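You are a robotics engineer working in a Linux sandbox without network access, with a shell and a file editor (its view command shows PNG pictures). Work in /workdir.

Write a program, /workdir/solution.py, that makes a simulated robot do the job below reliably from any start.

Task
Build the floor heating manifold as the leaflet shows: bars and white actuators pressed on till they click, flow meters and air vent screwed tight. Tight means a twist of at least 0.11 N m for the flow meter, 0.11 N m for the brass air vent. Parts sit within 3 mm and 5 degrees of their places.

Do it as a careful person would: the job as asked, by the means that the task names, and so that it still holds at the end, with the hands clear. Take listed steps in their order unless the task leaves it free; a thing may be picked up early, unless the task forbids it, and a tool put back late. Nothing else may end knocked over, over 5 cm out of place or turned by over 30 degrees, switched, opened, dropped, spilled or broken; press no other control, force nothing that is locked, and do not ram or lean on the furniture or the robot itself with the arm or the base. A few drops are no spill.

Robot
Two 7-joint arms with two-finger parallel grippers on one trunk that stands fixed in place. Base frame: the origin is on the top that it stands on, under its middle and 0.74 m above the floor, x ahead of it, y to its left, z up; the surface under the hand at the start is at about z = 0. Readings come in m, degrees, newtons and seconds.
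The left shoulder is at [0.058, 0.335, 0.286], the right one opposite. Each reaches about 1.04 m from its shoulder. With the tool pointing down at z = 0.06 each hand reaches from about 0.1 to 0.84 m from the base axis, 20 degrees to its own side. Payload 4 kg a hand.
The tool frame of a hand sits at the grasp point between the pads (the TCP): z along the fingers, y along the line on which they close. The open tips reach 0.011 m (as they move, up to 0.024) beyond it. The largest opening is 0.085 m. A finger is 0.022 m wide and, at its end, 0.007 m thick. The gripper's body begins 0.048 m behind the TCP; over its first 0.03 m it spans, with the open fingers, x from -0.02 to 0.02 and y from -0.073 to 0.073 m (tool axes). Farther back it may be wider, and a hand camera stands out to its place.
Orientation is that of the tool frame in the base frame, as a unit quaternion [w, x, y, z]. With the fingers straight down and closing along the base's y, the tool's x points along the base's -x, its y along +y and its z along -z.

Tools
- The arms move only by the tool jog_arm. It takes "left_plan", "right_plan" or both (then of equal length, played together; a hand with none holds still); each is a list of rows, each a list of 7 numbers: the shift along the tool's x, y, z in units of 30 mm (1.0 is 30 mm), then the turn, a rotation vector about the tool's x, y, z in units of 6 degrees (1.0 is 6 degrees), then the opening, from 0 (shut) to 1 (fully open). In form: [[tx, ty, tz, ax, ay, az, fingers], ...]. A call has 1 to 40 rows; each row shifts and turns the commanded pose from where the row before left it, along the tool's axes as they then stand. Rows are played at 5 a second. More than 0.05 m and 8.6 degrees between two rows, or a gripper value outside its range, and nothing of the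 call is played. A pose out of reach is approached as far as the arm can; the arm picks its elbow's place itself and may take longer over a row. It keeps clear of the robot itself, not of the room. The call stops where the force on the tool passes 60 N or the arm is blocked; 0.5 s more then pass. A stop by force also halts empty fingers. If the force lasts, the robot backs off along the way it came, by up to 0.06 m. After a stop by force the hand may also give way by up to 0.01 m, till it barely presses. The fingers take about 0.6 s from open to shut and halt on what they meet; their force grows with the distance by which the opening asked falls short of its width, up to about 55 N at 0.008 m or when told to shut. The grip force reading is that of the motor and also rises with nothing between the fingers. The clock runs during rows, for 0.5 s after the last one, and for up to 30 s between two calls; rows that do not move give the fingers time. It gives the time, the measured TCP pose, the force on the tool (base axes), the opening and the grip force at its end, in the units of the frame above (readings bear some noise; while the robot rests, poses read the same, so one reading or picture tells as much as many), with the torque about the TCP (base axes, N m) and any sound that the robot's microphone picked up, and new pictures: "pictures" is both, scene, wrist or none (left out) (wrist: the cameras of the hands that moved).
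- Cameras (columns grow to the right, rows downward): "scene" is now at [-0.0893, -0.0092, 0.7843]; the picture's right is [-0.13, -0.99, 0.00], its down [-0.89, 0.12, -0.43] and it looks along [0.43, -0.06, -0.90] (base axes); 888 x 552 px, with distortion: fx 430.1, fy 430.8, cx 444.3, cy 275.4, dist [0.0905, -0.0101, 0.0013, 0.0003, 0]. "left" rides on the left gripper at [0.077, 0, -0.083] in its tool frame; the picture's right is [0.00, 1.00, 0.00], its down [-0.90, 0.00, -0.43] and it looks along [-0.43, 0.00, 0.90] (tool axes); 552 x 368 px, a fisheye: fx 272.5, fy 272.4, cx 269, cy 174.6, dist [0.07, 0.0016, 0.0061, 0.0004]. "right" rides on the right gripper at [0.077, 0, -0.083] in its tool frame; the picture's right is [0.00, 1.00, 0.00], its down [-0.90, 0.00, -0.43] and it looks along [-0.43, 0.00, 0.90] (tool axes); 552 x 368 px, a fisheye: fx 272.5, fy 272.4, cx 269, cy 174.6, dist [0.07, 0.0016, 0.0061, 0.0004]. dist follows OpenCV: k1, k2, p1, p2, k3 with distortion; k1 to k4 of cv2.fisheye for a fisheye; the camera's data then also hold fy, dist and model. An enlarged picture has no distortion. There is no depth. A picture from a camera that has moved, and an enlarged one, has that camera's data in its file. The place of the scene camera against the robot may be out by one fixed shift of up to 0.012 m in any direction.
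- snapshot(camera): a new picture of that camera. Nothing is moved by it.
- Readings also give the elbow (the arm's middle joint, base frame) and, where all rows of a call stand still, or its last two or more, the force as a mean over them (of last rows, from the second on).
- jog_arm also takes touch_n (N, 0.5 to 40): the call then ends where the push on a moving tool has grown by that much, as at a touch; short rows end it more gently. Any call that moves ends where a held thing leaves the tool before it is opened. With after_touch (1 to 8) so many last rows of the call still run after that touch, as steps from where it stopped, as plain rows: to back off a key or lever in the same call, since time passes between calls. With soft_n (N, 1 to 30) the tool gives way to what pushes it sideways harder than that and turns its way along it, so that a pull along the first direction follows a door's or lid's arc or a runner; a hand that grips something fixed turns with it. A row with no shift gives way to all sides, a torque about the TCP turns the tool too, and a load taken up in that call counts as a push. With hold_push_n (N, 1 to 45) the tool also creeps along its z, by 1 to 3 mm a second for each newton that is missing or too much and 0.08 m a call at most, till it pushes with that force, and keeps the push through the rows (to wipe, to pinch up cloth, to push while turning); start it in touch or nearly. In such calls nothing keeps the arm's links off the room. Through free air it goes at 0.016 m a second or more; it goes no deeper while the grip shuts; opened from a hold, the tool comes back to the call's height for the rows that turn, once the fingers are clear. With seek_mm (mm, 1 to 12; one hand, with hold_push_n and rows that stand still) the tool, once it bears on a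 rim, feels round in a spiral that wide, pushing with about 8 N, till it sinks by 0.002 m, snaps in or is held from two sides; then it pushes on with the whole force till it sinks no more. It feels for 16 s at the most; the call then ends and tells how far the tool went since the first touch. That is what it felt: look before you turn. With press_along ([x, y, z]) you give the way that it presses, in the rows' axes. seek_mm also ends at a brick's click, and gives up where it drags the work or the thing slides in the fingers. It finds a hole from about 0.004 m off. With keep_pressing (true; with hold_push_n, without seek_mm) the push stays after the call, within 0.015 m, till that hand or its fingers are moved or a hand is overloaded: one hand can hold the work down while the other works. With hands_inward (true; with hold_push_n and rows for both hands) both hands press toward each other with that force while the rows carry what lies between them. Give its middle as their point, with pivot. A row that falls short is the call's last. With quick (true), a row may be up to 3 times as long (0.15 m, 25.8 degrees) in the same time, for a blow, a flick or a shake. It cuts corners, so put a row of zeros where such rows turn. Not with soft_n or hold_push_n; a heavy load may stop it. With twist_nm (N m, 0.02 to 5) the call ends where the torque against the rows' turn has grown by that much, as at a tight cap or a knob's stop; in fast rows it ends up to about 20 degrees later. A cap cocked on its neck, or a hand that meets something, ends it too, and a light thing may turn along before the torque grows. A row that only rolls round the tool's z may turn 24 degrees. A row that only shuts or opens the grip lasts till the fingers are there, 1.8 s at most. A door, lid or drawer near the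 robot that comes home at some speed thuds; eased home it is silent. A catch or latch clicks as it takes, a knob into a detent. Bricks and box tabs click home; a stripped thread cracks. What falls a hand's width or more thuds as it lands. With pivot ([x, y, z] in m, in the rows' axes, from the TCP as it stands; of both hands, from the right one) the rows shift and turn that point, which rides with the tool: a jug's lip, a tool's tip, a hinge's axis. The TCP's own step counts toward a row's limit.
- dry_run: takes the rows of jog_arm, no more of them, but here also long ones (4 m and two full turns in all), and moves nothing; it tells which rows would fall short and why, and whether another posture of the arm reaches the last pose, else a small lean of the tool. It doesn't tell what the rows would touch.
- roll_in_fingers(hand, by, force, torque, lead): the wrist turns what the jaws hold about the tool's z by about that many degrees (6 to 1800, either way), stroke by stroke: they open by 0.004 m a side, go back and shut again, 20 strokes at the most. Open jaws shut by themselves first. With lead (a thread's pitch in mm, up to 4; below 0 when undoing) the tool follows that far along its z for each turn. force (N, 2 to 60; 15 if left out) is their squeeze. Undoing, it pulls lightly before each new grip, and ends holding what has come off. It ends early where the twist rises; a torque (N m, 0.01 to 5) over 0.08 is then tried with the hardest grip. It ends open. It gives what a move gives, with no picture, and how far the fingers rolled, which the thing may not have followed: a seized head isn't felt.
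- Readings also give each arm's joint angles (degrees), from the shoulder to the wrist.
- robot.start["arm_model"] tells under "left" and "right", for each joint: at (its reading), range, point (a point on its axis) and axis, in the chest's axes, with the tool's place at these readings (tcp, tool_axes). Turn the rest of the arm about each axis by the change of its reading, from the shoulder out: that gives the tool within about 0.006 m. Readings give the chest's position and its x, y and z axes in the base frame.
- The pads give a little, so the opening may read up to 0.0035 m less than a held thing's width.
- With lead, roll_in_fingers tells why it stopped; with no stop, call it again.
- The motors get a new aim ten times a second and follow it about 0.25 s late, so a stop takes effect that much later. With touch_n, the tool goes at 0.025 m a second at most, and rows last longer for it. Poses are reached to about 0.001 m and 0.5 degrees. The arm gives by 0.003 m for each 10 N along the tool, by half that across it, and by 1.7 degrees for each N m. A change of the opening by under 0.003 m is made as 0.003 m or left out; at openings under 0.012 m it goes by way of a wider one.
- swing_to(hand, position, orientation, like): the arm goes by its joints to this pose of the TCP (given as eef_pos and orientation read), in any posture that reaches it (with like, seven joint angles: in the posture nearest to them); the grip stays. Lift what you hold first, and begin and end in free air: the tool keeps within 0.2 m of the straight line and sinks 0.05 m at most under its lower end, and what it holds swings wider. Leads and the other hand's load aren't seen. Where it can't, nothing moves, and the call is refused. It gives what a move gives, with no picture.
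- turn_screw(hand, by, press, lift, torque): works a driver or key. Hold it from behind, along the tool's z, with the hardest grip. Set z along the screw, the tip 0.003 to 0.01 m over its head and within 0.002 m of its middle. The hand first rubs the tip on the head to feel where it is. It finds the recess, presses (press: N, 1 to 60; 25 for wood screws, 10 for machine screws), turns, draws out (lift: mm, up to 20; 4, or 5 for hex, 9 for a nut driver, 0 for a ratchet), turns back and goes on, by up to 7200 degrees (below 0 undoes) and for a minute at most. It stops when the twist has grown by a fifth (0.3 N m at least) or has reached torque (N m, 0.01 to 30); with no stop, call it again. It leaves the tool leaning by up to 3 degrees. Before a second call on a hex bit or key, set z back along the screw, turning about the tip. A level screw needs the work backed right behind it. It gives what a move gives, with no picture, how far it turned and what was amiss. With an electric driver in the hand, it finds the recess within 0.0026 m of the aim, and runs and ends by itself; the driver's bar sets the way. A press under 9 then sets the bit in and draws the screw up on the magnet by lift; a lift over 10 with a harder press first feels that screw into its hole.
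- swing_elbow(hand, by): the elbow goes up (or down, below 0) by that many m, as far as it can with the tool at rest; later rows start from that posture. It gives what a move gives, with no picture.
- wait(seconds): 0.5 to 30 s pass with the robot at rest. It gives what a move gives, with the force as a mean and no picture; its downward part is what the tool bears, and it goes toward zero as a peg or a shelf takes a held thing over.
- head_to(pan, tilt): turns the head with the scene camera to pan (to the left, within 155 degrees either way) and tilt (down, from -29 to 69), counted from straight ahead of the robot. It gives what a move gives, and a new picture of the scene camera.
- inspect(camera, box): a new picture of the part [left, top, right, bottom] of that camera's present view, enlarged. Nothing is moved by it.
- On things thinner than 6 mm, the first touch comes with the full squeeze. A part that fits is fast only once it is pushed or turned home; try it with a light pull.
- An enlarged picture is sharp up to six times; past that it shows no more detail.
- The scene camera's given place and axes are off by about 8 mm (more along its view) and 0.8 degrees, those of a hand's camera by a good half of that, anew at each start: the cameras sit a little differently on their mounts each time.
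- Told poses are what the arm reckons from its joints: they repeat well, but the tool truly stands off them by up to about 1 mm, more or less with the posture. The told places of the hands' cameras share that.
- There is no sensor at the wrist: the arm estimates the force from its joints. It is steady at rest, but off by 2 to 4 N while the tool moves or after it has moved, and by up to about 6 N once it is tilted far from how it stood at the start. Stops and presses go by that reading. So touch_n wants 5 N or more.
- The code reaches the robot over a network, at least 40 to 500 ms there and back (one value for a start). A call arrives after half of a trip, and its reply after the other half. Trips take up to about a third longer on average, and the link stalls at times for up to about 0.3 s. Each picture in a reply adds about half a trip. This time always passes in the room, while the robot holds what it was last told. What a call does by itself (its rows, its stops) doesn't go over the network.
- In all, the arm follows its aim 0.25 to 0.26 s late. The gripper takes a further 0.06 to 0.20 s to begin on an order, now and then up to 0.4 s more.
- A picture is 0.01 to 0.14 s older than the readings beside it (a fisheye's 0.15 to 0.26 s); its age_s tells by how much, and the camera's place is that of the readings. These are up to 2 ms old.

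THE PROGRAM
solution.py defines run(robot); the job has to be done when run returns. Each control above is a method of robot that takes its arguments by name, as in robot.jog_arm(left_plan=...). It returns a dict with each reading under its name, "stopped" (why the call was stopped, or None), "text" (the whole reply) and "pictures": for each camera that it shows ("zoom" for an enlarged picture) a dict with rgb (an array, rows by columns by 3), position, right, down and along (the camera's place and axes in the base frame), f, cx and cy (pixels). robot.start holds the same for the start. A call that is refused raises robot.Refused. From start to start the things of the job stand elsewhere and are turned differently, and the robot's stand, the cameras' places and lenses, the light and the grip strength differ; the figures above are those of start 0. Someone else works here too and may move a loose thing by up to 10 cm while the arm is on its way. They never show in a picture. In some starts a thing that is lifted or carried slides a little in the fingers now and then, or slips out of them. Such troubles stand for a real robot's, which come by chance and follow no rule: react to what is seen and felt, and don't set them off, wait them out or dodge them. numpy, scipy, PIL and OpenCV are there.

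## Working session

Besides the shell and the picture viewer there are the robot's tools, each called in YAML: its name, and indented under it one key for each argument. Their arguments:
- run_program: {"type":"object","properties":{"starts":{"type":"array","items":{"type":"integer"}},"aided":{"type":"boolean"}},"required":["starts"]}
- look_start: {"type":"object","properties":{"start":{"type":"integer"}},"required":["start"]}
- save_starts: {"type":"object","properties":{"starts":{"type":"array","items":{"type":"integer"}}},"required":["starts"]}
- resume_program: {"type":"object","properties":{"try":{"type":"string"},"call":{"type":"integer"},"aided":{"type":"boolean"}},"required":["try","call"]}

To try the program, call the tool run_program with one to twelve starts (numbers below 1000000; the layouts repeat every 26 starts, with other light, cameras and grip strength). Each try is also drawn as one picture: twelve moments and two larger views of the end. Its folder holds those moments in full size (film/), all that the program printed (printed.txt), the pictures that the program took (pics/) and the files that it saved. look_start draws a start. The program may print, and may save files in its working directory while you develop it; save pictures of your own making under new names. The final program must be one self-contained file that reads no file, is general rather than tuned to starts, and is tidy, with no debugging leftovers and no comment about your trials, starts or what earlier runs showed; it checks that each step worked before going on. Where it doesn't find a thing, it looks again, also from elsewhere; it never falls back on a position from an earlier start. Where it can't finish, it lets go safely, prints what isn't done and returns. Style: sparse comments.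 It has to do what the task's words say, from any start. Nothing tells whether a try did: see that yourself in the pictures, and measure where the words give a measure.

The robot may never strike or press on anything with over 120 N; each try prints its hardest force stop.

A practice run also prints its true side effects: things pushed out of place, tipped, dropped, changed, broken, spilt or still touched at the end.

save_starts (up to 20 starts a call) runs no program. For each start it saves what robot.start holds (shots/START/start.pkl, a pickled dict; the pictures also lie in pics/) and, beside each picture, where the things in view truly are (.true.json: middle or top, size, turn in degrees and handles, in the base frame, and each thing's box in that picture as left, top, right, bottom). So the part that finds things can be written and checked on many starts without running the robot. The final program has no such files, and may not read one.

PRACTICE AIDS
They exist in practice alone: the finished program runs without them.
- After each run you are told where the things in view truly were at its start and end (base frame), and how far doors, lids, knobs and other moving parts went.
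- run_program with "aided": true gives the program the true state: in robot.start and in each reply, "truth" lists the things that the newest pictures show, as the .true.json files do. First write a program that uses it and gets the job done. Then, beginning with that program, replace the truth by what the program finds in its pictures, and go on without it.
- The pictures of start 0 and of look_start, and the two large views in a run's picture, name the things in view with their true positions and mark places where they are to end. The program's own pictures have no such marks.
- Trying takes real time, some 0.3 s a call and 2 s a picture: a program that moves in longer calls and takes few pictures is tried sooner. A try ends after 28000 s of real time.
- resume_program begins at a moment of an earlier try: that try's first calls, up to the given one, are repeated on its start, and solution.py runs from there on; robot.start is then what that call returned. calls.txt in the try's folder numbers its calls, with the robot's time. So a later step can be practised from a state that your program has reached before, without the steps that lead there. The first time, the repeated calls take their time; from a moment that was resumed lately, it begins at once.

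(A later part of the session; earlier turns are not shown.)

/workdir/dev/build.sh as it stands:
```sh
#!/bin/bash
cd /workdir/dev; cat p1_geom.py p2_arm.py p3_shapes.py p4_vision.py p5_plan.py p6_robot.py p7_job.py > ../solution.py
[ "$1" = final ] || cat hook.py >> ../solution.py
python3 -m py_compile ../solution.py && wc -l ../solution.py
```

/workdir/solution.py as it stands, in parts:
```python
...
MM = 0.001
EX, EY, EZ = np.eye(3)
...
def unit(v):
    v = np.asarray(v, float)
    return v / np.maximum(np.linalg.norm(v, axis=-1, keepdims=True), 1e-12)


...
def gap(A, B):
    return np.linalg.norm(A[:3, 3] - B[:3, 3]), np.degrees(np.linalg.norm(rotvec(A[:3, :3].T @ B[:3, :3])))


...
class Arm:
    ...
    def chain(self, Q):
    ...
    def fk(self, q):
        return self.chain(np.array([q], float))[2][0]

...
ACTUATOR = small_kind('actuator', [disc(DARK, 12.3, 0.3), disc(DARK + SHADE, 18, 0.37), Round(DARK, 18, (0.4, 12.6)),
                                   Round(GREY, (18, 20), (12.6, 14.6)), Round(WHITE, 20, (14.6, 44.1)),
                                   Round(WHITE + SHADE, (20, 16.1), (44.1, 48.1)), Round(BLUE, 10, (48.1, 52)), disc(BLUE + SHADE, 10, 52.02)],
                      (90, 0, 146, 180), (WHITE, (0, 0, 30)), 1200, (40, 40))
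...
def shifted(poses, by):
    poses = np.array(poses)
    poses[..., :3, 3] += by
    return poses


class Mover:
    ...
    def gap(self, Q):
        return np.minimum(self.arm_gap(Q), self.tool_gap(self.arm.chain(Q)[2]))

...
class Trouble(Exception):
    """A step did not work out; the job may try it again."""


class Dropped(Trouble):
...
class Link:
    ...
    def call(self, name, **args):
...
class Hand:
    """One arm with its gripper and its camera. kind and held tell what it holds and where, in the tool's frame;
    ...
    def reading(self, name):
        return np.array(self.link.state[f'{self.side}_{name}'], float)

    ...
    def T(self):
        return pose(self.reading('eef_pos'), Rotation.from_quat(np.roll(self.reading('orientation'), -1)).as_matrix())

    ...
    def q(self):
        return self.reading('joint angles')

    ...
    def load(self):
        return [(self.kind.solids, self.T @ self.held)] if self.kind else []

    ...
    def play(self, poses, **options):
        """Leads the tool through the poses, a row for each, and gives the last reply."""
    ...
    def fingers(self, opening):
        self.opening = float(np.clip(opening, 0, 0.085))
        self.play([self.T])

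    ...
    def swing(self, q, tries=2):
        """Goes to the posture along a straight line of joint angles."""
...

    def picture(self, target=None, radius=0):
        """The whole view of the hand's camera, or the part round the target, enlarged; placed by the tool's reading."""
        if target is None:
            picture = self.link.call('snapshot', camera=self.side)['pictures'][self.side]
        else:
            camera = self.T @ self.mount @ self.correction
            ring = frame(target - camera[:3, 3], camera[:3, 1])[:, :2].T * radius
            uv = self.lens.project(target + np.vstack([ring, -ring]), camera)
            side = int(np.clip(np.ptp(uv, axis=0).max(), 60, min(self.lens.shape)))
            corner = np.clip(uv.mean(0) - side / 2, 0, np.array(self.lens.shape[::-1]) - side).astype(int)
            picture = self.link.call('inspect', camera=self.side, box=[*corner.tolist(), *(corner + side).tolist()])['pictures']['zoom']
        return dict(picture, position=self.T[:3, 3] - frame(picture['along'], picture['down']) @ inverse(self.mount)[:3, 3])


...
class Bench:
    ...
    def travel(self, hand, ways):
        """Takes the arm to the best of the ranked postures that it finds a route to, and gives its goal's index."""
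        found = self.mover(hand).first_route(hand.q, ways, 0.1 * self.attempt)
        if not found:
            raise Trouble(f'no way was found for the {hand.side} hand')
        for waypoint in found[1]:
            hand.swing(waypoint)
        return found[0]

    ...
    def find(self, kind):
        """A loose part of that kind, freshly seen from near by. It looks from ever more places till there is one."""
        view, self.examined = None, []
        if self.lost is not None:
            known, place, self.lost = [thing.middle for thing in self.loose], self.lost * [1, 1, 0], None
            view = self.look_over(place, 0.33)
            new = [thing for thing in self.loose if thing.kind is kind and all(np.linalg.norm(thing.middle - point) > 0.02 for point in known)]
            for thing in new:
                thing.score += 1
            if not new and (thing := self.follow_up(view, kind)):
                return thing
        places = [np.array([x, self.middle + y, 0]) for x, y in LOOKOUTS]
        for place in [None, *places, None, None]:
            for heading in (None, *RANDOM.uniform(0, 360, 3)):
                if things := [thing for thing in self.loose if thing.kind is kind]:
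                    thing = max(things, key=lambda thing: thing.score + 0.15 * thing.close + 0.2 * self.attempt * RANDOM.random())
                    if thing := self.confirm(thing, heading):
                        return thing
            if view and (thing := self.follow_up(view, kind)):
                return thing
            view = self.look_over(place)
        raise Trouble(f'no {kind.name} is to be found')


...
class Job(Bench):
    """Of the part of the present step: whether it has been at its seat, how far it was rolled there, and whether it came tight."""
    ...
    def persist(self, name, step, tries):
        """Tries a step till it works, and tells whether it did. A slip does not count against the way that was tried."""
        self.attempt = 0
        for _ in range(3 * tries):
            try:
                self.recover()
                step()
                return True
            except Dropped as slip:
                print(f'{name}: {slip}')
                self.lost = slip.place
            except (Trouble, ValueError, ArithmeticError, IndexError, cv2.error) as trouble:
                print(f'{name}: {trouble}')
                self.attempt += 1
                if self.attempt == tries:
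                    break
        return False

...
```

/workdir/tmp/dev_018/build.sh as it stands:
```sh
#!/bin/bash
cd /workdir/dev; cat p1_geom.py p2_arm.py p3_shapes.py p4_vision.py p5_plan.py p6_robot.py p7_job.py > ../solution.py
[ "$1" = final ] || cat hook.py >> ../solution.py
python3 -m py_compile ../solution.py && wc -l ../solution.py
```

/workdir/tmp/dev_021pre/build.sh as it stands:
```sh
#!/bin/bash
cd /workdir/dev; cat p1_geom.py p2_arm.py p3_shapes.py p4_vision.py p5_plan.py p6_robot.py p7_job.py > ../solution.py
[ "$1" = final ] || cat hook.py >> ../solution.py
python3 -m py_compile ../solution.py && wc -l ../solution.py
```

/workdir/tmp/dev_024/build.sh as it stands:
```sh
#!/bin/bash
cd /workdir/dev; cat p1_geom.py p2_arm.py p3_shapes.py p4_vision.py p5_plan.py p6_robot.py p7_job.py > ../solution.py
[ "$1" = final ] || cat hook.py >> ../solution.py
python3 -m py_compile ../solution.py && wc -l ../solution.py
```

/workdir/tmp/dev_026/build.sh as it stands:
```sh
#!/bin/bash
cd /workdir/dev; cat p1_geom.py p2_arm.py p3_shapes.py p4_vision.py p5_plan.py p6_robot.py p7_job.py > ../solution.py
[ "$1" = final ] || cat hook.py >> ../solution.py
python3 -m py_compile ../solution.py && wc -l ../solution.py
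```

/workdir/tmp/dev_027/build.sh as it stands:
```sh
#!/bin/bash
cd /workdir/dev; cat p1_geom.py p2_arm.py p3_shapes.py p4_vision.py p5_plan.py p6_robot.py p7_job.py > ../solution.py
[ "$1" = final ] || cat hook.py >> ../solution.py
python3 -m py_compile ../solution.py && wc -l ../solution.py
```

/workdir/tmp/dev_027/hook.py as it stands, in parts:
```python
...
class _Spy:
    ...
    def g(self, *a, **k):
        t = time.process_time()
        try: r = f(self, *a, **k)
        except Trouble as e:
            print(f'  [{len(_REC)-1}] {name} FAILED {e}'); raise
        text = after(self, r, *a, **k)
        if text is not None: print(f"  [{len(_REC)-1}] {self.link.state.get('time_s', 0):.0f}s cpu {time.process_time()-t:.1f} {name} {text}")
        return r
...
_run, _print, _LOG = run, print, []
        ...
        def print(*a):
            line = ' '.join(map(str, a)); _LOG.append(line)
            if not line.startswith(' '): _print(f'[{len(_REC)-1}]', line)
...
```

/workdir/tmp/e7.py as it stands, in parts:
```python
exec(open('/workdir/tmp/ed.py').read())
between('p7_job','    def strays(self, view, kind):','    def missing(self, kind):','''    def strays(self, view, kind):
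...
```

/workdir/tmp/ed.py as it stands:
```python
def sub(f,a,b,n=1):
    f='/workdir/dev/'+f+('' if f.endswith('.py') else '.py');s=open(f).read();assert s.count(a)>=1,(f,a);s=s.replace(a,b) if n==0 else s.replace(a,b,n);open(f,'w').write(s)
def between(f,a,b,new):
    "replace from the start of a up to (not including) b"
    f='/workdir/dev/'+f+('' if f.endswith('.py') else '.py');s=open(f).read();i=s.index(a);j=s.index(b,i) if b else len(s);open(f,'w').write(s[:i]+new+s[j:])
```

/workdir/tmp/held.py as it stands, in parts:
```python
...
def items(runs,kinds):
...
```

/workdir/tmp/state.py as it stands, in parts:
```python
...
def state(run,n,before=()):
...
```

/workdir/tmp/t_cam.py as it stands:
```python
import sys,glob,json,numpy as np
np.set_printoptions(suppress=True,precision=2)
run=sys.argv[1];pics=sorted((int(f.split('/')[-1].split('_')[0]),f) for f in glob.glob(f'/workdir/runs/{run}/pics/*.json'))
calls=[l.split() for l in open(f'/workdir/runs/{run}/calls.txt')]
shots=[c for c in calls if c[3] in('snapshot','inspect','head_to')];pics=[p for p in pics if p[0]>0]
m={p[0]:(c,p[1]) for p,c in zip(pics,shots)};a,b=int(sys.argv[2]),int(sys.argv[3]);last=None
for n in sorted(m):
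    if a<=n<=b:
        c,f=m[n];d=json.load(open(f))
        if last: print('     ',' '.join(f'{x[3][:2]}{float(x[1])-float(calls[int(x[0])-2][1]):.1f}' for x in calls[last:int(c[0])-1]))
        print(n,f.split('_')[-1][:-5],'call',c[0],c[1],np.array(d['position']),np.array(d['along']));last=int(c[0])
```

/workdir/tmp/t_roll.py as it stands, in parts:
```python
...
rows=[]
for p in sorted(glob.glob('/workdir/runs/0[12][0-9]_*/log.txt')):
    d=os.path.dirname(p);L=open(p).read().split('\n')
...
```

View /workdir/tmp/m.png

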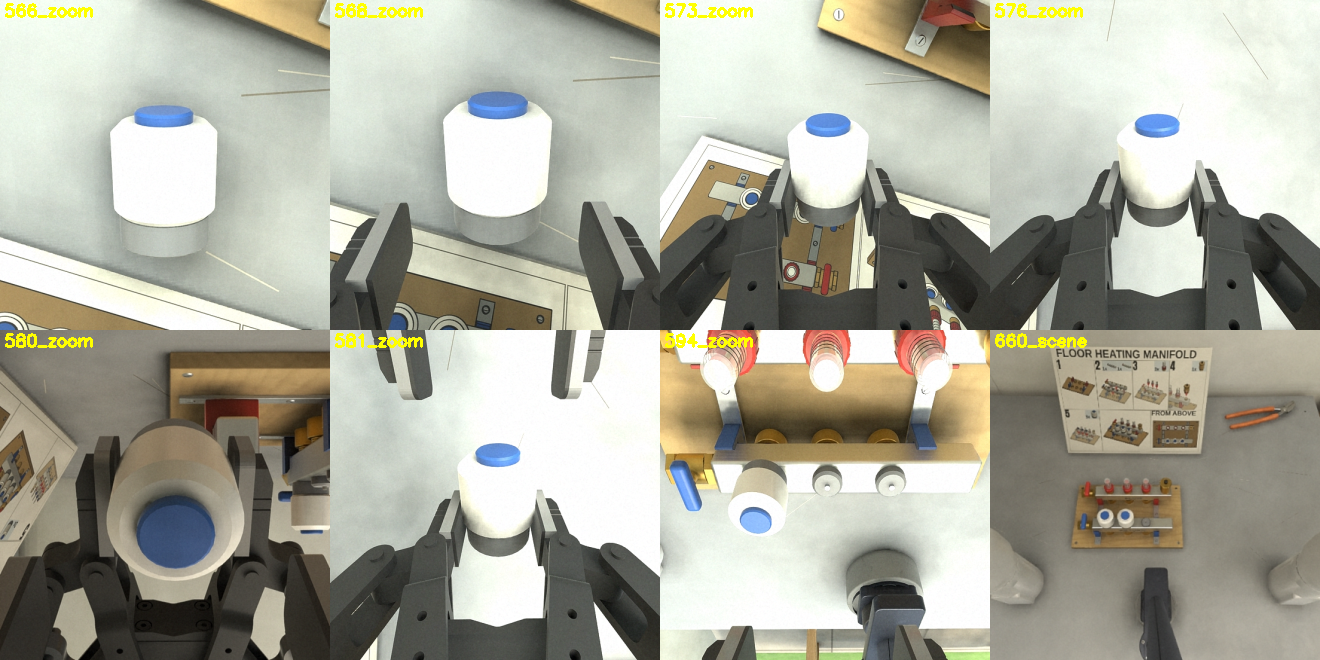

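```bash
cd /workdir; cat > tmp/e8.py <<'EOF'
exec(open('/workdir/tmp/ed.py').read())
sub('p6_robot','''    """A step did not work out; the job may try it again."""

''','''    """A step did not work out; the job may try it again. weight tells for how many tries that counts."""

    weight = 1


class Missing(Trouble):
    weight = 3

''')
sub('p6_robot','''    def picture(self, target=None''','''    def creep(self, q):
        """Goes the same way slowly. Rows lead the tool, and a short swing after them sets the elbow right."""
        for goal in np.linspace(self.q, q, int(np.abs(q - self.q).max() / 20) + 2)[1:]:
            rows = len(between(self.T, self.arm.fk(goal), 8 * MM, 4))
            if stopped := self.play(self.arm.chain(np.linspace(self.q, goal, rows + 1)[1:])[2])['stopped']:
                self.fingers(self.opening)
                raise Trouble(f'the {self.side} arm was stopped: {stopped}')
            self.swing(goal)

    def picture(self, target=None''')
sub('p7_job','''            hand.swing(waypoint)
''','''            # An actuator that slips at speed rolls off the table.
            (hand.creep if hand.kind is ACTUATOR else hand.swing)(waypoint)
''')
sub('p7_job',"raise Trouble(f'no {kind.name} is to be found')","raise Missing(f'no {kind.name} is to be found')")
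sub('p7_job','''                self.attempt += 1
                if self.attempt == tries:
''','''                self.attempt += getattr(trouble, 'weight', 1)
                if self.attempt >= tries:
''')
EOF
python3 tmp/e8.py; cat >> dev/hook.py <<'EOF'
_swing0 = Hand.swing
def _swing1(h, q, tries=2):
    if sys._getframe(1).f_code.co_name == 'creep':
        d = np.abs(q - h.q).max(); g = gap(h.T, h.arm.fk(q))
        if d > 12 or g[0] > .004: print(f'      [{len(_REC)-1}] creep off by {d:.0f} deg {g[0]*1000:.0f} mm {g[1]:.0f} deg q {h.q.round()}')
    return _swing0(h, q, tries)
Hand.swing = _swing1
EOF
dev/build.sh; cp solution.py tmp/dev_032; (OPENBLAS_NUM_THREADS=1 timeout 560 python3 dev/fake.py 4 2>&1 | grep -hv takes | tail -8 | cut -c1-170)
```

```text
2135 ../solution.py
layout 4 edge 0.66
  calls 415 swing s 271 time 90 carry n 80 [ 88. 116. 163. 181.]
```

run_program:
  starts: [1037,1038,1043,1034,1022,1041,1010,1030]
  aided: true

```text
start 1037: the program ran to its end; ended at 1760 s after 654 calls; force stops 0; side effects: none; picture: runs/032_start1037/film.png
truly, at the start (base frame, m): red manifold bar middle [0.418, 0.185, 0.018], turned 25.0 degrees; blue manifold bar middle [0.4, -0.586, 0.018], turned 165.0 degrees; flow meter middle [0.129, 0.172, 0.012], turned 36.0 degrees; valve actuator middle [0.319, -0.383, 0.02], turned -21.0 degrees; flow meter middle [0.338, 0.009, 0.012], turned 63.0 degrees; valve actuator middle [0.169, -0.371, 0.02], turned -115.0 degrees; flow meter middle [0.183, 0.068, 0.011], turned -158.0 degrees; valve actuator middle [0.063, -0.483, 0.02], turned 33.0 degrees; brass air vent middle [0.205, 0.123, 0.015], turned 133.0 degrees; manifold leaflet middle [0.528, -0.218, 0.133], turned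 -93.0 degrees
truly, at the end (base frame, m): red manifold bar middle [0.292, -0.171, 0.052], turned -90.0 degrees; blue manifold bar middle [0.198, -0.171, 0.052], turned -90.0 degrees; flow meter middle [0.292, -0.175, 0.095], turned -29.0 degrees; valve actuator middle [0.198, -0.125, 0.092], turned 169.0 degrees; flow meter middle [0.292, -0.225, 0.095], turned 75.0 degrees; valve actuator middle [0.198, -0.175, 0.092], turned 99.0 degrees; flow meter middle [0.292, -0.125, 0.095], turned 43.0 degrees; valve actuator middle [0.198, -0.225, 0.092], turned 152.0 degrees; brass air vent middle [0.292, -0.277, 0.094], turned 20.0 degrees
[55] red bar: the red bar slipped out of the fingers
[311] flow meter: the flow meter slipped out of the fingers
[502] actuator: the actuator slipped out of the fingers
[654] The manifold is built.
[654] calls 654 cpu 267 wall 2712

start 1038: the program ran to its end; ended at 1735 s after 601 calls; force stops 0; side effects: none; picture: runs/032_start1038/film.png
truly, at the start (base frame, m): red manifold bar middle [0.17, 0.441, 0.018], turned -4.0 degrees; blue manifold bar middle [0.369, -0.297, 0.018], turned 80.0 degrees; flow meter middle [0.234, 0.353, 0.012], turned 80.0 degrees; valve actuator middle [0.223, -0.107, 0.02], turned -115.0 degrees; flow meter middle [0.181, 0.327, 0.012], turned -85.0 degrees; valve actuator middle [0.404, -0.044, 0.02], turned 19.0 degrees; flow meter middle [0.25, 0.533, 0.012], turned -125.0 degrees; valve actuator middle [0.125, -0.222, 0.02], turned 15.0 degrees; brass air vent middle [0.365, 0.265, 0.015], turned 128.0 degrees; manifold leaflet middle [0.554, 0.063, 0.133], turned -90.0 degrees
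truly, at the end (base frame, m): red manifold bar middle [0.292, 0.079, 0.052], turned -90.0 degrees; blue manifold bar middle [0.198, 0.079, 0.052], turned -90.0 degrees; flow meter middle [0.292, 0.075, 0.095], turned 14.0 degrees; valve actuator middle [0.198, 0.025, 0.092], turned -99.0 degrees; flow meter middle [0.292, 0.025, 0.095], turned 15.0 degrees; valve actuator middle [0.198, 0.125, 0.092], turned -179.0 degrees; flow meter middle [0.292, 0.125, 0.095], turned 73.0 degrees; valve actuator middle [0.198, 0.075, 0.092], turned 3.0 degrees; brass air vent middle [0.292, -0.027, 0.094], turned -19.0 degrees
[429] actuator: the actuator slipped out of the fingers
[531] actuator: the actuator has slid in the fingers
[601] The manifold is built.
[601] calls 601 cpu 261 wall 2686

start 1043: the program ran to its end; ended at 1856 s after 706 calls; force stops 0; side effects: none; picture: runs/032_start1043/film.png
truly, at the start (base frame, m): red manifold bar middle [0.261, 0.029, 0.018], turned 10.0 degrees; blue manifold bar middle [0.317, -0.595, 0.018], turned -159.0 degrees; flow meter middle [0.438, -0.102, 0.012], turned -86.0 degrees; valve actuator middle [0.171, -0.104, 0.02], turned 107.0 degrees; flow meter middle [0.333, 0.155, 0.012], turned -15.0 degrees; valve actuator middle [0.242, -0.35, 0.02], turned -19.0 degrees; flow meter middle [0.463, 0.133, 0.012], turned -88.0 degrees; valve actuator middle [0.157, -0.397, 0.02], turned -17.0 degrees; brass air vent middle [0.246, 0.122, 0.015], turned -72.0 degrees; manifold leaflet middle [0.583, -0.222, 0.133], turned -89.0 degrees
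truly, at the end (base frame, m): red manifold bar middle [0.342, -0.171, 0.052], turned -90.0 degrees; blue manifold bar middle [0.248, -0.171, 0.052], turned -90.0 degrees; flow meter middle [0.342, -0.225, 0.095], turned 92.0 degrees; valve actuator middle [0.248, -0.225, 0.092], turned -71.0 degrees; flow meter middle [0.342, -0.125, 0.095], turned -64.0 degrees; valve actuator middle [0.248, -0.125, 0.092], turned 71.0 degrees; flow meter middle [0.342, -0.175, 0.095], turned 154.0 degrees; valve actuator middle [0.248, -0.175, 0.092], turned -125.0 degrees; brass air vent middle [0.342, -0.277, 0.094], turned 16.0 degrees
[209] flow meter: the flow meter slipped out of the fingers
[335] air vent: the air vent slipped out of the fingers
[563] actuator: the actuator slipped out of the fingers
[581] actuator: the actuator slipped out of the fingers
[629] actuator: the actuator slipped out of the fingers
[706] The manifold is built.
[706] calls 706 cpu 273 wall 2828

start 1034: the program ran to its end; ended at 1492 s after 545 calls; force stops 0; side effects: none; picture: runs/032_start1034/film.png
truly, at the start (base frame, m): red manifold bar middle [0.224, 0.526, 0.018], turned -82.0 degrees; blue manifold bar middle [0.362, -0.415, 0.018], turned 156.0 degrees; flow meter middle [0.08, 0.198, 0.012], turned 48.0 degrees; valve actuator middle [0.233, -0.267, 0.02], turned -3.0 degrees; flow meter middle [0.285, 0.338, 0.012], turned 162.0 degrees; valve actuator middle [0.474, -0.263, 0.02], turned 73.0 degrees; flow meter middle [0.333, 0.273, 0.012], turned 172.0 degrees; valve actuator middle [0.092, 0.09, 0.02], turned 60.0 degrees; brass air vent middle [0.364, 0.019, 0.015], turned 41.0 degrees; manifold leaflet middle [0.513, 0.035, 0.133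], turned -91.0 degrees
truly, at the end (base frame, m): red manifold bar middle [0.292, 0.079, 0.052], turned -90.0 degrees; blue manifold bar middle [0.198, 0.079, 0.052], turned -90.0 degrees; flow meter middle [0.292, 0.025, 0.095], turned 40.0 degrees; valve actuator middle [0.198, 0.025, 0.092], turned -59.0 degrees; flow meter middle [0.292, 0.075, 0.095], turned -59.0 degrees; valve actuator middle [0.198, 0.075, 0.092], turned -76.0 degrees; flow meter middle [0.292, 0.125, 0.095], turned 2.0 degrees; valve actuator middle [0.198, 0.125, 0.092], turned -179.0 degrees; brass air vent middle [0.292, -0.027, 0.094], turned 5.0 degrees
[310] air vent: the air vent slipped out of the fingers
[545] The manifold is built.
[545] calls 545 cpu 232 wall 2412

start 1022: the program ran to its end; ended at 1866 s after 755 calls; force stops 0; side effects: none; picture: runs/032_start1022/film.png
truly, at the start (base frame, m): red manifold bar middle [0.44, 0.106, 0.018], turned 4.0 degrees; blue manifold bar middle [0.457, -0.453, 0.018], turned 6.0 degrees; flow meter middle [0.279, 0.175, 0.012], turned -84.0 degrees; valve actuator middle [0.172, -0.366, 0.02], turned 125.0 degrees; flow meter middle [0.082, 0.096, 0.012], turned 102.0 degrees; valve actuator middle [0.231, -0.644, 0.02], turned -139.0 degrees; flow meter middle [0.236, 0.056, 0.012], turned -159.0 degrees; valve actuator middle [0.177, -0.285, 0.02], turned -85.0 degrees; brass air vent middle [0.144, -0.014, 0.015], turned 28.0 degrees; manifold leaflet middle [0.537, -0.17, 0.133], turned -87.0 degrees
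truly, at the end (base frame, m): red manifold bar middle [0.342, -0.171, 0.052], turned -90.0 degrees; blue manifold bar middle [0.248, -0.171, 0.052], turned -90.0 degrees; flow meter middle [0.342, -0.125, 0.095], turned 35.0 degrees; valve actuator middle [0.248, -0.175, 0.092], turned -73.0 degrees; flow meter middle [0.342, -0.225, 0.095], turned -7.0 degrees; valve actuator middle [0.248, -0.225, 0.092], turned -122.0 degrees; flow meter middle [0.342, -0.175, 0.095], turned 34.0 degrees; valve actuator middle [0.248, -0.125, 0.092], turned -118.0 degrees; brass air vent middle [0.342, -0.277, 0.094], turned 28.0 degrees
[154] flow meter: the flow meter slipped out of the fingers
[175] flow meter: the flow meter slipped out of the fingers
[399] actuator: the actuator is not where it was
[505] actuator: the actuator slipped out of the fingers
[755] The manifold is built.
[755] calls 755 cpu 310 wall 2890

start 1041: the program ran to its end; ended at 1508 s after 557 calls; force stops 0; side effects: none; picture: runs/032_start1041/film.png
truly, at the start (base frame, m): red manifold bar middle [0.387, 0.395, 0.018], turned -25.0 degrees; blue manifold bar middle [0.325, -0.51, 0.018], turned -82.0 degrees; flow meter middle [0.139, 0.105, 0.012], turned 36.0 degrees; valve actuator middle [0.543, -0.331, 0.02], turned -56.0 degrees; flow meter middle [0.41, 0.016, 0.012], turned 78.0 degrees; valve actuator middle [0.083, -0.163, 0.02], turned 170.0 degrees; flow meter middle [0.274, 0.157, 0.012], turned -89.0 degrees; valve actuator middle [0.135, -0.428, 0.02], turned -89.0 degrees; brass air vent middle [0.326, 0.254, 0.015], turned 162.0 degrees; manifold leaflet middle [0.589, -0.007, 0.133], turned -87.0 degrees
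truly, at the end (base frame, m): red manifold bar middle [0.342, -0.071, 0.052], turned -90.0 degrees; blue manifold bar middle [0.248, -0.071, 0.052], turned -90.0 degrees; flow meter middle [0.342, -0.075, 0.095], turned -28.0 degrees; valve actuator middle [0.248, -0.025, 0.092], turned 0.0 degrees; flow meter middle [0.342, -0.125, 0.095], turned 21.0 degrees; valve actuator middle [0.248, -0.075, 0.092], turned -74.0 degrees; flow meter middle [0.342, -0.025, 0.095], turned -30.0 degrees; valve actuator middle [0.248, -0.125, 0.092], turned -119.0 degrees; brass air vent middle [0.342, -0.177, 0.094], turned 32.0 degrees
[431] actuator: the actuator slipped out of the fingers
[557] The manifold is built.
[557] calls 557 cpu 230 wall 2399

start 1010: the program ran to its end; ended at 1664 s after 628 calls; force stops 0; side effects: none; picture: runs/032_start1010/film.png
truly, at the start (base frame, m): red manifold bar middle [0.442, 0.101, 0.018], turned 154.0 degrees; blue manifold bar middle [0.295, -0.66, 0.018], turned 27.0 degrees; flow meter middle [0.43, -0.31, 0.012], turned -95.0 degrees; valve actuator middle [0.276, -0.451, 0.02], turned -101.0 degrees; flow meter middle [0.219, 0.098, 0.012], turned -127.0 degrees; valve actuator middle [0.407, -0.499, 0.02], turned 32.0 degrees; flow meter middle [0.223, -0.047, 0.012], turned -120.0 degrees; valve actuator middle [0.133, -0.494, 0.02], turned -129.0 degrees; brass air vent middle [0.353, -0.046, 0.015], turned 35.0 degrees; manifold leaflet middle [0.575, -0.224, 0.133], turned -86.0 degrees; water pump pliers middle [0.66, -0.661, 0.008], turned -76.0 degrees
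truly, at the end (base frame, m): red manifold bar middle [0.342, -0.221, 0.052], turned -90.0 degrees; blue manifold bar middle [0.248, -0.221, 0.052], turned -90.0 degrees; flow meter middle [0.342, -0.275, 0.095], turned -59.0 degrees; valve actuator middle [0.248, -0.175, 0.092], turned 46.0 degrees; flow meter middle [0.342, -0.225, 0.095], turned -58.0 degrees; valve actuator middle [0.248, -0.275, 0.092], turned -153.0 degrees; flow meter middle [0.342, -0.175, 0.095], turned -47.0 degrees; valve actuator middle [0.248, -0.225, 0.092], turned 47.0 degrees; brass air vent middle [0.342, -0.327, 0.094], turned 140.0 degrees
[172] flow meter: the flow meter slipped out of the fingers
[547] actuator: the actuator slipped out of the fingers
[628] The manifold is built.
[628] calls 628 cpu 312 wall 2719

start 1030: the program ran to its end; ended at 1870 s after 702 calls; force stops 0; side effects: none; picture: runs/032_start1030/film.png
truly, at the start (base frame, m): red manifold bar middle [0.369, -0.118, 0.018], turned -86.0 degrees; blue manifold bar middle [0.256, -0.456, 0.018], turned 169.0 degrees; flow meter middle [0.27, 0.143, 0.012], turned 130.0 degrees; valve actuator middle [0.399, -0.59, 0.02], turned 64.0 degrees; flow meter middle [0.334, 0.239, 0.012], turned 12.0 degrees; valve actuator middle [0.025, -0.453, 0.02], turned -44.0 degrees; flow meter middle [0.248, 0.056, 0.012], turned -78.0 degrees; valve actuator middle [0.218, -0.688, 0.02], turned 100.0 degrees; brass air vent middle [0.015, 0.109, 0.015], turned -88.0 degrees; manifold leaflet middle [0.538, -0.153, 0.133], turned -93.0 degrees
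truly, at the end (base frame, m): red manifold bar middle [0.292, -0.221, 0.052], turned -90.0 degrees; blue manifold bar middle [0.198, -0.221, 0.052], turned -90.0 degrees; flow meter middle [0.292, -0.175, 0.095], turned -58.0 degrees; valve actuator middle [0.198, -0.225, 0.092], turned 90.0 degrees; flow meter middle [0.292, -0.275, 0.095], turned 94.0 degrees; valve actuator middle [0.198, -0.175, 0.092], turned 72.0 degrees; flow meter middle [0.292, -0.225, 0.095], turned 155.0 degrees; valve actuator middle [0.198, -0.275, 0.092], turned 129.0 degrees; brass air vent middle [0.292, -0.327, 0.094], turned 103.0 degrees
[212] flow meter: the flow meter slipped out of the fingers
[339] air vent: the air vent slipped out of the fingers
[379] air vent: the air vent slipped out of the fingers
[623] actuator: the actuator slipped out of the fingers
[702] The manifold is built.
[702] calls 702 cpu 291 wall 2856
```

```bash
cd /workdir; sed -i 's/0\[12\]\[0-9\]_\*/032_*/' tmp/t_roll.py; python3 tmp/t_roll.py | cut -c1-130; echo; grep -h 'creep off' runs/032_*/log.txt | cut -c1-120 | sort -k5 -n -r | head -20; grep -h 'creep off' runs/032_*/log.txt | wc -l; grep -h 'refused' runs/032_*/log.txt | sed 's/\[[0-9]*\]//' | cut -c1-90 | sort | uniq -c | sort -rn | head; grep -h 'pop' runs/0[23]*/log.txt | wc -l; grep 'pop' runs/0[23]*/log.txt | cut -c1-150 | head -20
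```

```text
actuator
  jog_arm   step   19 z  110 went    5 /032_start1037 502 [ 340. -385.   20.]
  jog_arm   step   25 z  102 went  164 /032_start1043 629 [312. 255.  20.]
  jog_arm   step   26 z  110 went   88 /032_start1043 563 [190.   6.  20.]
  jog_arm   step   27 z   99 went   73 /032_start1038 429 [  68. -209.   20.]
  jog_arm   step   35 z   91 went   13 /032_start1041 431 [ 121. -207.   20.]
  jog_arm   step   37 z  135 went  103 /032_start1010 547 [361. 102.  20.]
  jog_arm   step   45 z  145 went   71 /032_start1022 505 [406.  79.  20.]
  jog_arm   step   57 z  102 went  111 /032_start1043 581 [97. 55. 20.]
  jog_arm   step   75 z   91 went   92 /032_start1030 623 [ 306. -705.   20.]
  n 9
flow meter
  swing_to  step   22 z  124 went  124 /032_start1037 311 [457.  75.  29.]
  n 6
air vent
  n 4

      [609] creep off by 18 deg 1 mm 0 deg q [ 62.  16.   6. 134.  28.  -6. -37.]
      [611] creep off by 17 deg 0 mm 0 deg q [ 52.  20.  -3. 132.  20. -11. -19.]
      [601] creep off by 16 deg 1 mm 0 deg q [ 65.   4.  21. 138.  31.  18. -77.]
      [427] creep off by 15 deg 1 mm 0 deg q [ 22.  31. -27. 131. -10. -12.  54.]
      [613] creep off by 14 deg 1 mm 0 deg q [ 39.  23. -17. 129.  12. -16.   1.]
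      [595] creep off by 14 deg 1 mm 0 deg q [ 10.   8.   8. 133.  21.  36. -79.]
      [520] creep off by 14 deg 1 mm 0 deg q [ -10.   26.  -10.  122.  -22.   35. -108.]
      [603] creep off by 13 deg 1 mm 0 deg q [ 87.   4.  29. 139.  32.  12. -75.]
      [599] creep off by 13 deg 0 mm 0 deg q [ 48.   5.  18. 136.  26.  24. -76.]
      [597] creep off by 13 deg 1 mm 0 deg q [ 30.   6.  13. 135.  24.  30. -78.]
      [481] creep off by 13 deg 1 mm 0 deg q [  -0.   22.  -51.  134.  -41.   -6. -116.]
      [475] creep off by 13 deg 1 mm 0 deg q [  26.   35.  -33.  124.  -23.   -2. -100.]
      [393] creep off by 13 deg 1 mm 0 deg q [ 35.  32. -43.  99.  19.  56. -66.]
      [593] creep off by 12 deg 1 mm 0 deg q [ -8.   8.   4. 132.  19.  42. -80.]
14
      1        refused swing_to it found no way there; nothing moved
8
runs/022_start17/log.txt:      [354] roll_in_fingers heard: pop fingers rolled: 41.0 stopped: it has come off its thread and is still held
runs/022_start17/log.txt:      [358] jog_arm heard: pop
runs/023_start14/log.txt:      [155] jog_arm heard: pop
runs/023_start14/log.txt:      [317] jog_arm heard: pop
runs/023_start14/log.txt:      [676] jog_arm heard: pop
runs/023_start3/log.txt:      [167] jog_arm heard: pop
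runs/023_start3/log.txt:      [303] jog_arm heard: pop
runs/023_start3/log.txt:      [846] jog_arm heard: pop
```

```bash
cd /workdir; python3 tmp/t_cam.py 031_start1037 402 505 | cut -c1-200; cat > tmp/probe_tail.py <<'EOF'

def run(robot):
    rec = pickle.load(open('/workdir/runs/032_start1037/rec.pkl', 'rb'))[0]
    st = dict(rec[0][2]); st['pictures'] = {c: {**p, 'rgb': cv2.imdecode(p['rgb'], 1)} for c, p in st['pictures'].items()}
    now = robot.start
    class R:
        start, Refused = st, robot.Refused
        def __getattr__(s, n): return getattr(robot, n)
    job = Job(R()); job.link.state.update(now)
    def show():
        r = job.link.call('snapshot', camera='scene')
        for t in r['truth']:
            if 'bar' in t['name'] or 'meter' in t['name']: _print('  ', t['name'], t['centre'], t['tilt'])
    job.link.call('wait', seconds=0.5)
    h = min(job.hands, key=lambda h: h.T[2, 3]); h.opening = h.width
    _print(h.side, h.T.round(4).tolist(), h.width); show()
    h.fingers(0); _print('shut', h.width, h.reading('wrist_force')); show()
    G = h.T; up = unit(EZ - G[2, 1] * G[:3, 1])
    for k in range(1, 11):
        r = h.play([shifted(h.T, 0.004 * up)]); _print(k, (h.T - G)[:3, 3] * 1000, h.reading('wrist_force'), round(h.width * 1000, 1), r.get('heard'))
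    show()
EOF
dev/build.sh; cat tmp/probe_tail.py >> solution.py
```

```text
402 scene call 359 988.8 [-0.09  0.    0.79] [ 0.47 -0.   -0.88]
      sw6.1 sw4.0
405 zoom call 362 999.1 [ 0.23 -0.15  0.26] [-0.17  0.16 -0.97]
      sw3.5
407 zoom call 364 1002.8 [ 0.3  -0.03  0.21] [-0.47 -0.37 -0.8 ]
      sw3.6 sw3.1
410 zoom call 367 1009.7 [ 0.3  -0.27  0.21] [-0.45  0.64 -0.63]
      sw11.1 jo1.4 sw4.1 jo0.9
415 zoom call 372 1027.4 [ 0.33 -0.15  0.22] [-0.52 -0.04 -0.85]
      jo1.7
417 zoom call 374 1029.3 [ 0.32 -0.15  0.14] [-0.52 -0.04 -0.85]
      jo3.0 jo1.7 jo1.1 jo0.9 jo1.3 jo0.9 sw6.7 sw2.2 jo1.7 jo3.2 jo1.1 jo1.0 jo1.7 sw4.5
433 zoom call 389 1060.5 [0.28 0.06 0.24] [-0.23  0.   -0.97]
      jo2.3 sw3.2 jo0.9
437 zoom call 393 1067.1 [0.28 0.13 0.23] [-0.14 -0.28 -0.95]
      jo1.8
439 zoom call 395 1069.1 [0.28 0.14 0.15] [-0.13 -0.28 -0.95]
      jo2.9 jo1.2 jo1.1 jo1.3
444 zoom call 400 1075.8 [0.28 0.13 0.19] [-0.13 -0.27 -0.95]
      sw6.9 sw2.2 sw2.2 sw2.5
449 zoom call 405 1089.8 [0.39 0.27 0.11] [-0.4  -0.85 -0.33]
      jo1.5 sw3.6 sw3.5 jo0.9
454 zoom call 410 1099.5 [0.31 0.09 0.27] [ 0.14  0.3  -0.94]
      
455 zoom call 411 1099.8 [0.39 0.27 0.11] [-0.4  -0.85 -0.33]
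      jo1.9 jo2.9 jo1.2 jo1.3 jo1.5 sw3.1 sw3.2 sw2.1 sw1.9
466 zoom call 421 1119.1 [ 0.36 -0.19  0.27] [-0.37 -0.22 -0.9 ]
      jo1.4
468 zoom call 423 1120.7 [ 0.36 -0.19  0.24] [-0.37 -0.22 -0.9 ]
      jo1.6 jo1.8 jo4.7 sw0.9 jo1.1 jo4.9 ro51.6 ro41.2 jo1.1 jo1.7 sw3.7 sw3.7 jo1.3 sw3.9 jo4.0 jo2.7 jo0.8 jo0.9 jo0.9 sw1.1 jo1.1 jo0.9 sw1.5 jo3.7 jo2.7 jo0.8 jo0.9 jo0.9 jo0.9 sw1.0 jo1.7 jo1.1 
505 zoom call 458 1281.7 [0.16 0.18 0.24] [ 0.   -0.24 -0.97]
2135 ../solution.py
```

resume_program:
  try: "031_start1037"
  call: 375
  aided: true

```text
start 1037: the program ran to its end; ended at 1045 s after 15 calls; force stops 0; side effects: mf meter1 is still touched; picture: runs/033_start1037/film.png
truly, at the start (base frame, m): red manifold bar middle [0.418, 0.185, 0.018], turned 25.0 degrees; blue manifold bar middle [0.4, -0.586, 0.018], turned 165.0 degrees; flow meter middle [0.129, 0.172, 0.012], turned 36.0 degrees; valve actuator middle [0.319, -0.383, 0.02], turned -21.0 degrees; flow meter middle [0.338, 0.009, 0.012], turned 63.0 degrees; valve actuator middle [0.169, -0.371, 0.02], turned -115.0 degrees; flow meter middle [0.183, 0.068, 0.011], turned -158.0 degrees; valve actuator middle [0.063, -0.483, 0.02], turned 33.0 degrees; brass air vent middle [0.205, 0.123, 0.015], turned 133.0 degrees; manifold leaflet middle [0.528, -0.218, 0.133], turned -93.0 degrees
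truly, at the end (base frame, m): red manifold bar middle [0.292, -0.171, 0.052], turned -90.0 degrees; blue manifold bar middle [0.198, -0.171, 0.052], turned -90.0 degrees; flow meter middle [0.292, -0.175, 0.095], turned -86.0 degrees; valve actuator middle [0.319, -0.383, 0.02], turned -21.0 degrees; flow meter middle [0.225, -0.172, 0.057], turned -1.0 degrees; valve actuator middle [0.169, -0.371, 0.02], turned -115.0 degrees; flow meter middle [0.292, -0.125, 0.095], turned -73.0 degrees; valve actuator middle [0.063, -0.483, 0.02], turned 33.0 degrees; brass air vent middle [0.165, 0.178, 0.015], turned -49.0 degrees; manifold leaflet middle [0.528, -0.218, 0.133], turned -93.0 degrees
left [[0.9912, 0.0799, -0.1057, 0.2356], [0.0797, -0.9968, -0.0062, -0.1558], [-0.1058, -0.0022, -0.9944, 0.038], [0.0, 0.0, 0.0, 1.0]] 0.0771
   red manifold bar [0.292, -0.171, 0.052] 0
   blue manifold bar [0.198, -0.171, 0.052] 0
   flow meter [0.292, -0.175, 0.095] 0
   flow meter [0.226, -0.159, 0.024] 98
   flow meter [0.292, -0.125, 0.095] 0
shut 0.0239 [6.4 1.1 1.6]
   red manifold bar [0.292, -0.171, 0.052] 0
   blue manifold bar [0.198, -0.171, 0.052] 0
   flow meter [0.292, -0.175, 0.095] 0
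   flow meter [0.221, -0.173, 0.024] 90
   flow meter [0.292, -0.125, 0.095] 0
1 [0.  0.2 2.4] [ 5.   1.2 -1.6] 23.9 None
2 [0.  0.2 2.5] [ 6.1 -1.3 -9.5] 23.9 None
3 [0.3 0.7 3.3] [  6.5  -3.9 -15.5] 23.9 None
4 [1.8 1.1 8. ] [  9.9  -2.8 -16.2] 23.9 None
5 [ 4.1  1.2 15.1] [12.2  1.  -7. ] 23.9 None
6 [ 4.1  0.8 22.2] [11.8 -0.2 -4.6] 23.9 None
7 [ 4.3  0.9 25.9] [10.5 -0.6 -5.2] 23.9 None
8 [ 4.2  1.2 29. ] [10.2  1.  -7. ] 23.9 None
9 [ 4.2  0.5 34.1] [10.1 -0.8 -5.1] 23.9 None
10 [ 4.3  0.9 37.7] [10.4 -0.3 -5.4] 23.9 None
   red manifold bar [0.292, -0.171, 0.052] 0
   blue manifold bar [0.198, -0.171, 0.052] 0
   flow meter [0.292, -0.175, 0.095] 0
   flow meter [0.225, -0.172, 0.057] 92
   flow meter [0.292, -0.125, 0.095] 0
```

```bash
cd /workdir; python3 - <<'EOF'
s=open('tmp/probe_tail.py').read();i=s.index('    for k in range(1, 11)')
open('tmp/probe_head.py','w').write(s[:i])
EOF
dev/build.sh; cat tmp/probe_head.py >> solution.py; cat >> solution.py <<'EOF'
    for k in range(1, 11):
        r = h.play(between(h.T, shifted(h.T, 0.005 * up), 0.002), soft_n=3); _print(k, (h.T - G)[:3, 3] * 1000, round(gap(h.T, G)[1], 1), h.reading('wrist_force'), round(h.width * 1000, 1), r.get('heard'), r['stopped'])
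    _print(r['text'][-400:])
    show()
EOF
```

```text
2135 ../solution.py
```

resume_program:
  try: "031_start1037"
  call: 375
  aided: true

```text
start 1037: the program ran to its end; ended at 1049 s after 15 calls; force stops 0; side effects: mf meter1 is still touched; picture: runs/034_start1037/film.png
truly, at the start (base frame, m): red manifold bar middle [0.418, 0.185, 0.018], turned 25.0 degrees; blue manifold bar middle [0.4, -0.586, 0.018], turned 165.0 degrees; flow meter middle [0.129, 0.172, 0.012], turned 36.0 degrees; valve actuator middle [0.319, -0.383, 0.02], turned -21.0 degrees; flow meter middle [0.338, 0.009, 0.012], turned 63.0 degrees; valve actuator middle [0.169, -0.371, 0.02], turned -115.0 degrees; flow meter middle [0.183, 0.068, 0.011], turned -158.0 degrees; valve actuator middle [0.063, -0.483, 0.02], turned 33.0 degrees; brass air vent middle [0.205, 0.123, 0.015], turned 133.0 degrees; manifold leaflet middle [0.528, -0.218, 0.133], turned -93.0 degrees
truly, at the end (base frame, m): red manifold bar middle [0.292, -0.171, 0.052], turned -90.0 degrees; blue manifold bar middle [0.198, -0.171, 0.052], turned -90.0 degrees; flow meter middle [0.292, -0.175, 0.095], turned -86.0 degrees; valve actuator middle [0.319, -0.383, 0.02], turned -21.0 degrees; flow meter middle [0.228, -0.173, 0.063], turned -35.0 degrees; valve actuator middle [0.169, -0.371, 0.02], turned -115.0 degrees; flow meter middle [0.292, -0.125, 0.095], turned -73.0 degrees; valve actuator middle [0.063, -0.483, 0.02], turned 33.0 degrees; brass air vent middle [0.165, 0.178, 0.015], turned -49.0 degrees; manifold leaflet middle [0.528, -0.218, 0.133], turned -93.0 degrees
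left [[0.9912, 0.0799, -0.1057, 0.2356], [0.0797, -0.9968, -0.0062, -0.1558], [-0.1058, -0.0022, -0.9944, 0.038], [0.0, 0.0, 0.0, 1.0]] 0.0771
   red manifold bar [0.292, -0.171, 0.052] 0
   blue manifold bar [0.198, -0.171, 0.052] 0
   flow meter [0.292, -0.175, 0.095] 0
   flow meter [0.226, -0.159, 0.024] 98
   flow meter [0.292, -0.125, 0.095] 0
shut 0.0325 [10.7 -1.5  1.4]
   red manifold bar [0.292, -0.171, 0.052] 0
   blue manifold bar [0.198, -0.171, 0.052] 0
   flow meter [0.292, -0.175, 0.095] 0
   flow meter [0.225, -0.173, 0.024] 98
   flow meter [0.292, -0.125, 0.095] 0
1 [ 1.5 -0.2  1.4] 4.4 [ 6.5 -2.4 -3.5] 32.5 None None
2 [ 1.4 -0.8  6.1] 6.7 [ 3.2 -2.8 -3.5] 32.5 None None
3 [ 1.5 -1.   7.1] 7.5 [  3.6  -3.7 -10.5] 32.5 None None
4 [ 2.  -1.1 11.1] 8.8 [  3.   -3.5 -11.1] 32.5 None None
5 [ 2.8 -1.2 16.1] 9.1 [  2.2  -2.6 -10.6] 32.5 None None
6 [ 4.3 -1.  22.2] 9.4 [ 3.3  0.7 -9. ] 32.5 None None
7 [ 4.2 -1.7 29.5] 9.8 [ 3.1  0.5 -4.8] 31.9 None None
8 [ 3.8 -2.3 36.5] 9.8 [ 2.3  0.8 -1.7] 31.9 None None
9 [ 4.  -2.4 40.9] 9.8 [ 2.4  1.6 -2. ] 31.9 None None
10 [ 4.  -2.6 45.8] 9.7 [ 2.8  0.  -2.5] 31.9 None None
-3.9, 0.4, 0.3]
right_ft_torque: [-0.17, -0.2, 0.07]
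right_grip_width: 0.0388
right_gripper_force: 0.1
right_joint angles: [3.1, -17.5, -0.2, 69.8, 2.3, 82.8, -2.6]
right_elbow: [-0.066, -0.342, 0.6873]
left joints allow a turn about the tool's z of: [290.0, -130.0]
chest position: [0.0003, -0.0002, 0.2858]
chest axes: [[1.0, 0.0, 0.0], [0.0, 1.0, 0.0], [0.0, 0.0, 1.0]]
head pan, tilt: [0.0, 62.1]
   red manifold bar [0.292, -0.171, 0.052] 0
   blue manifold bar [0.198, -0.171, 0.052] 0
   flow meter [0.292, -0.175, 0.095] 0
   flow meter [0.228, -0.173, 0.063] 127
   flow meter [0.292, -0.125, 0.095] 0
```

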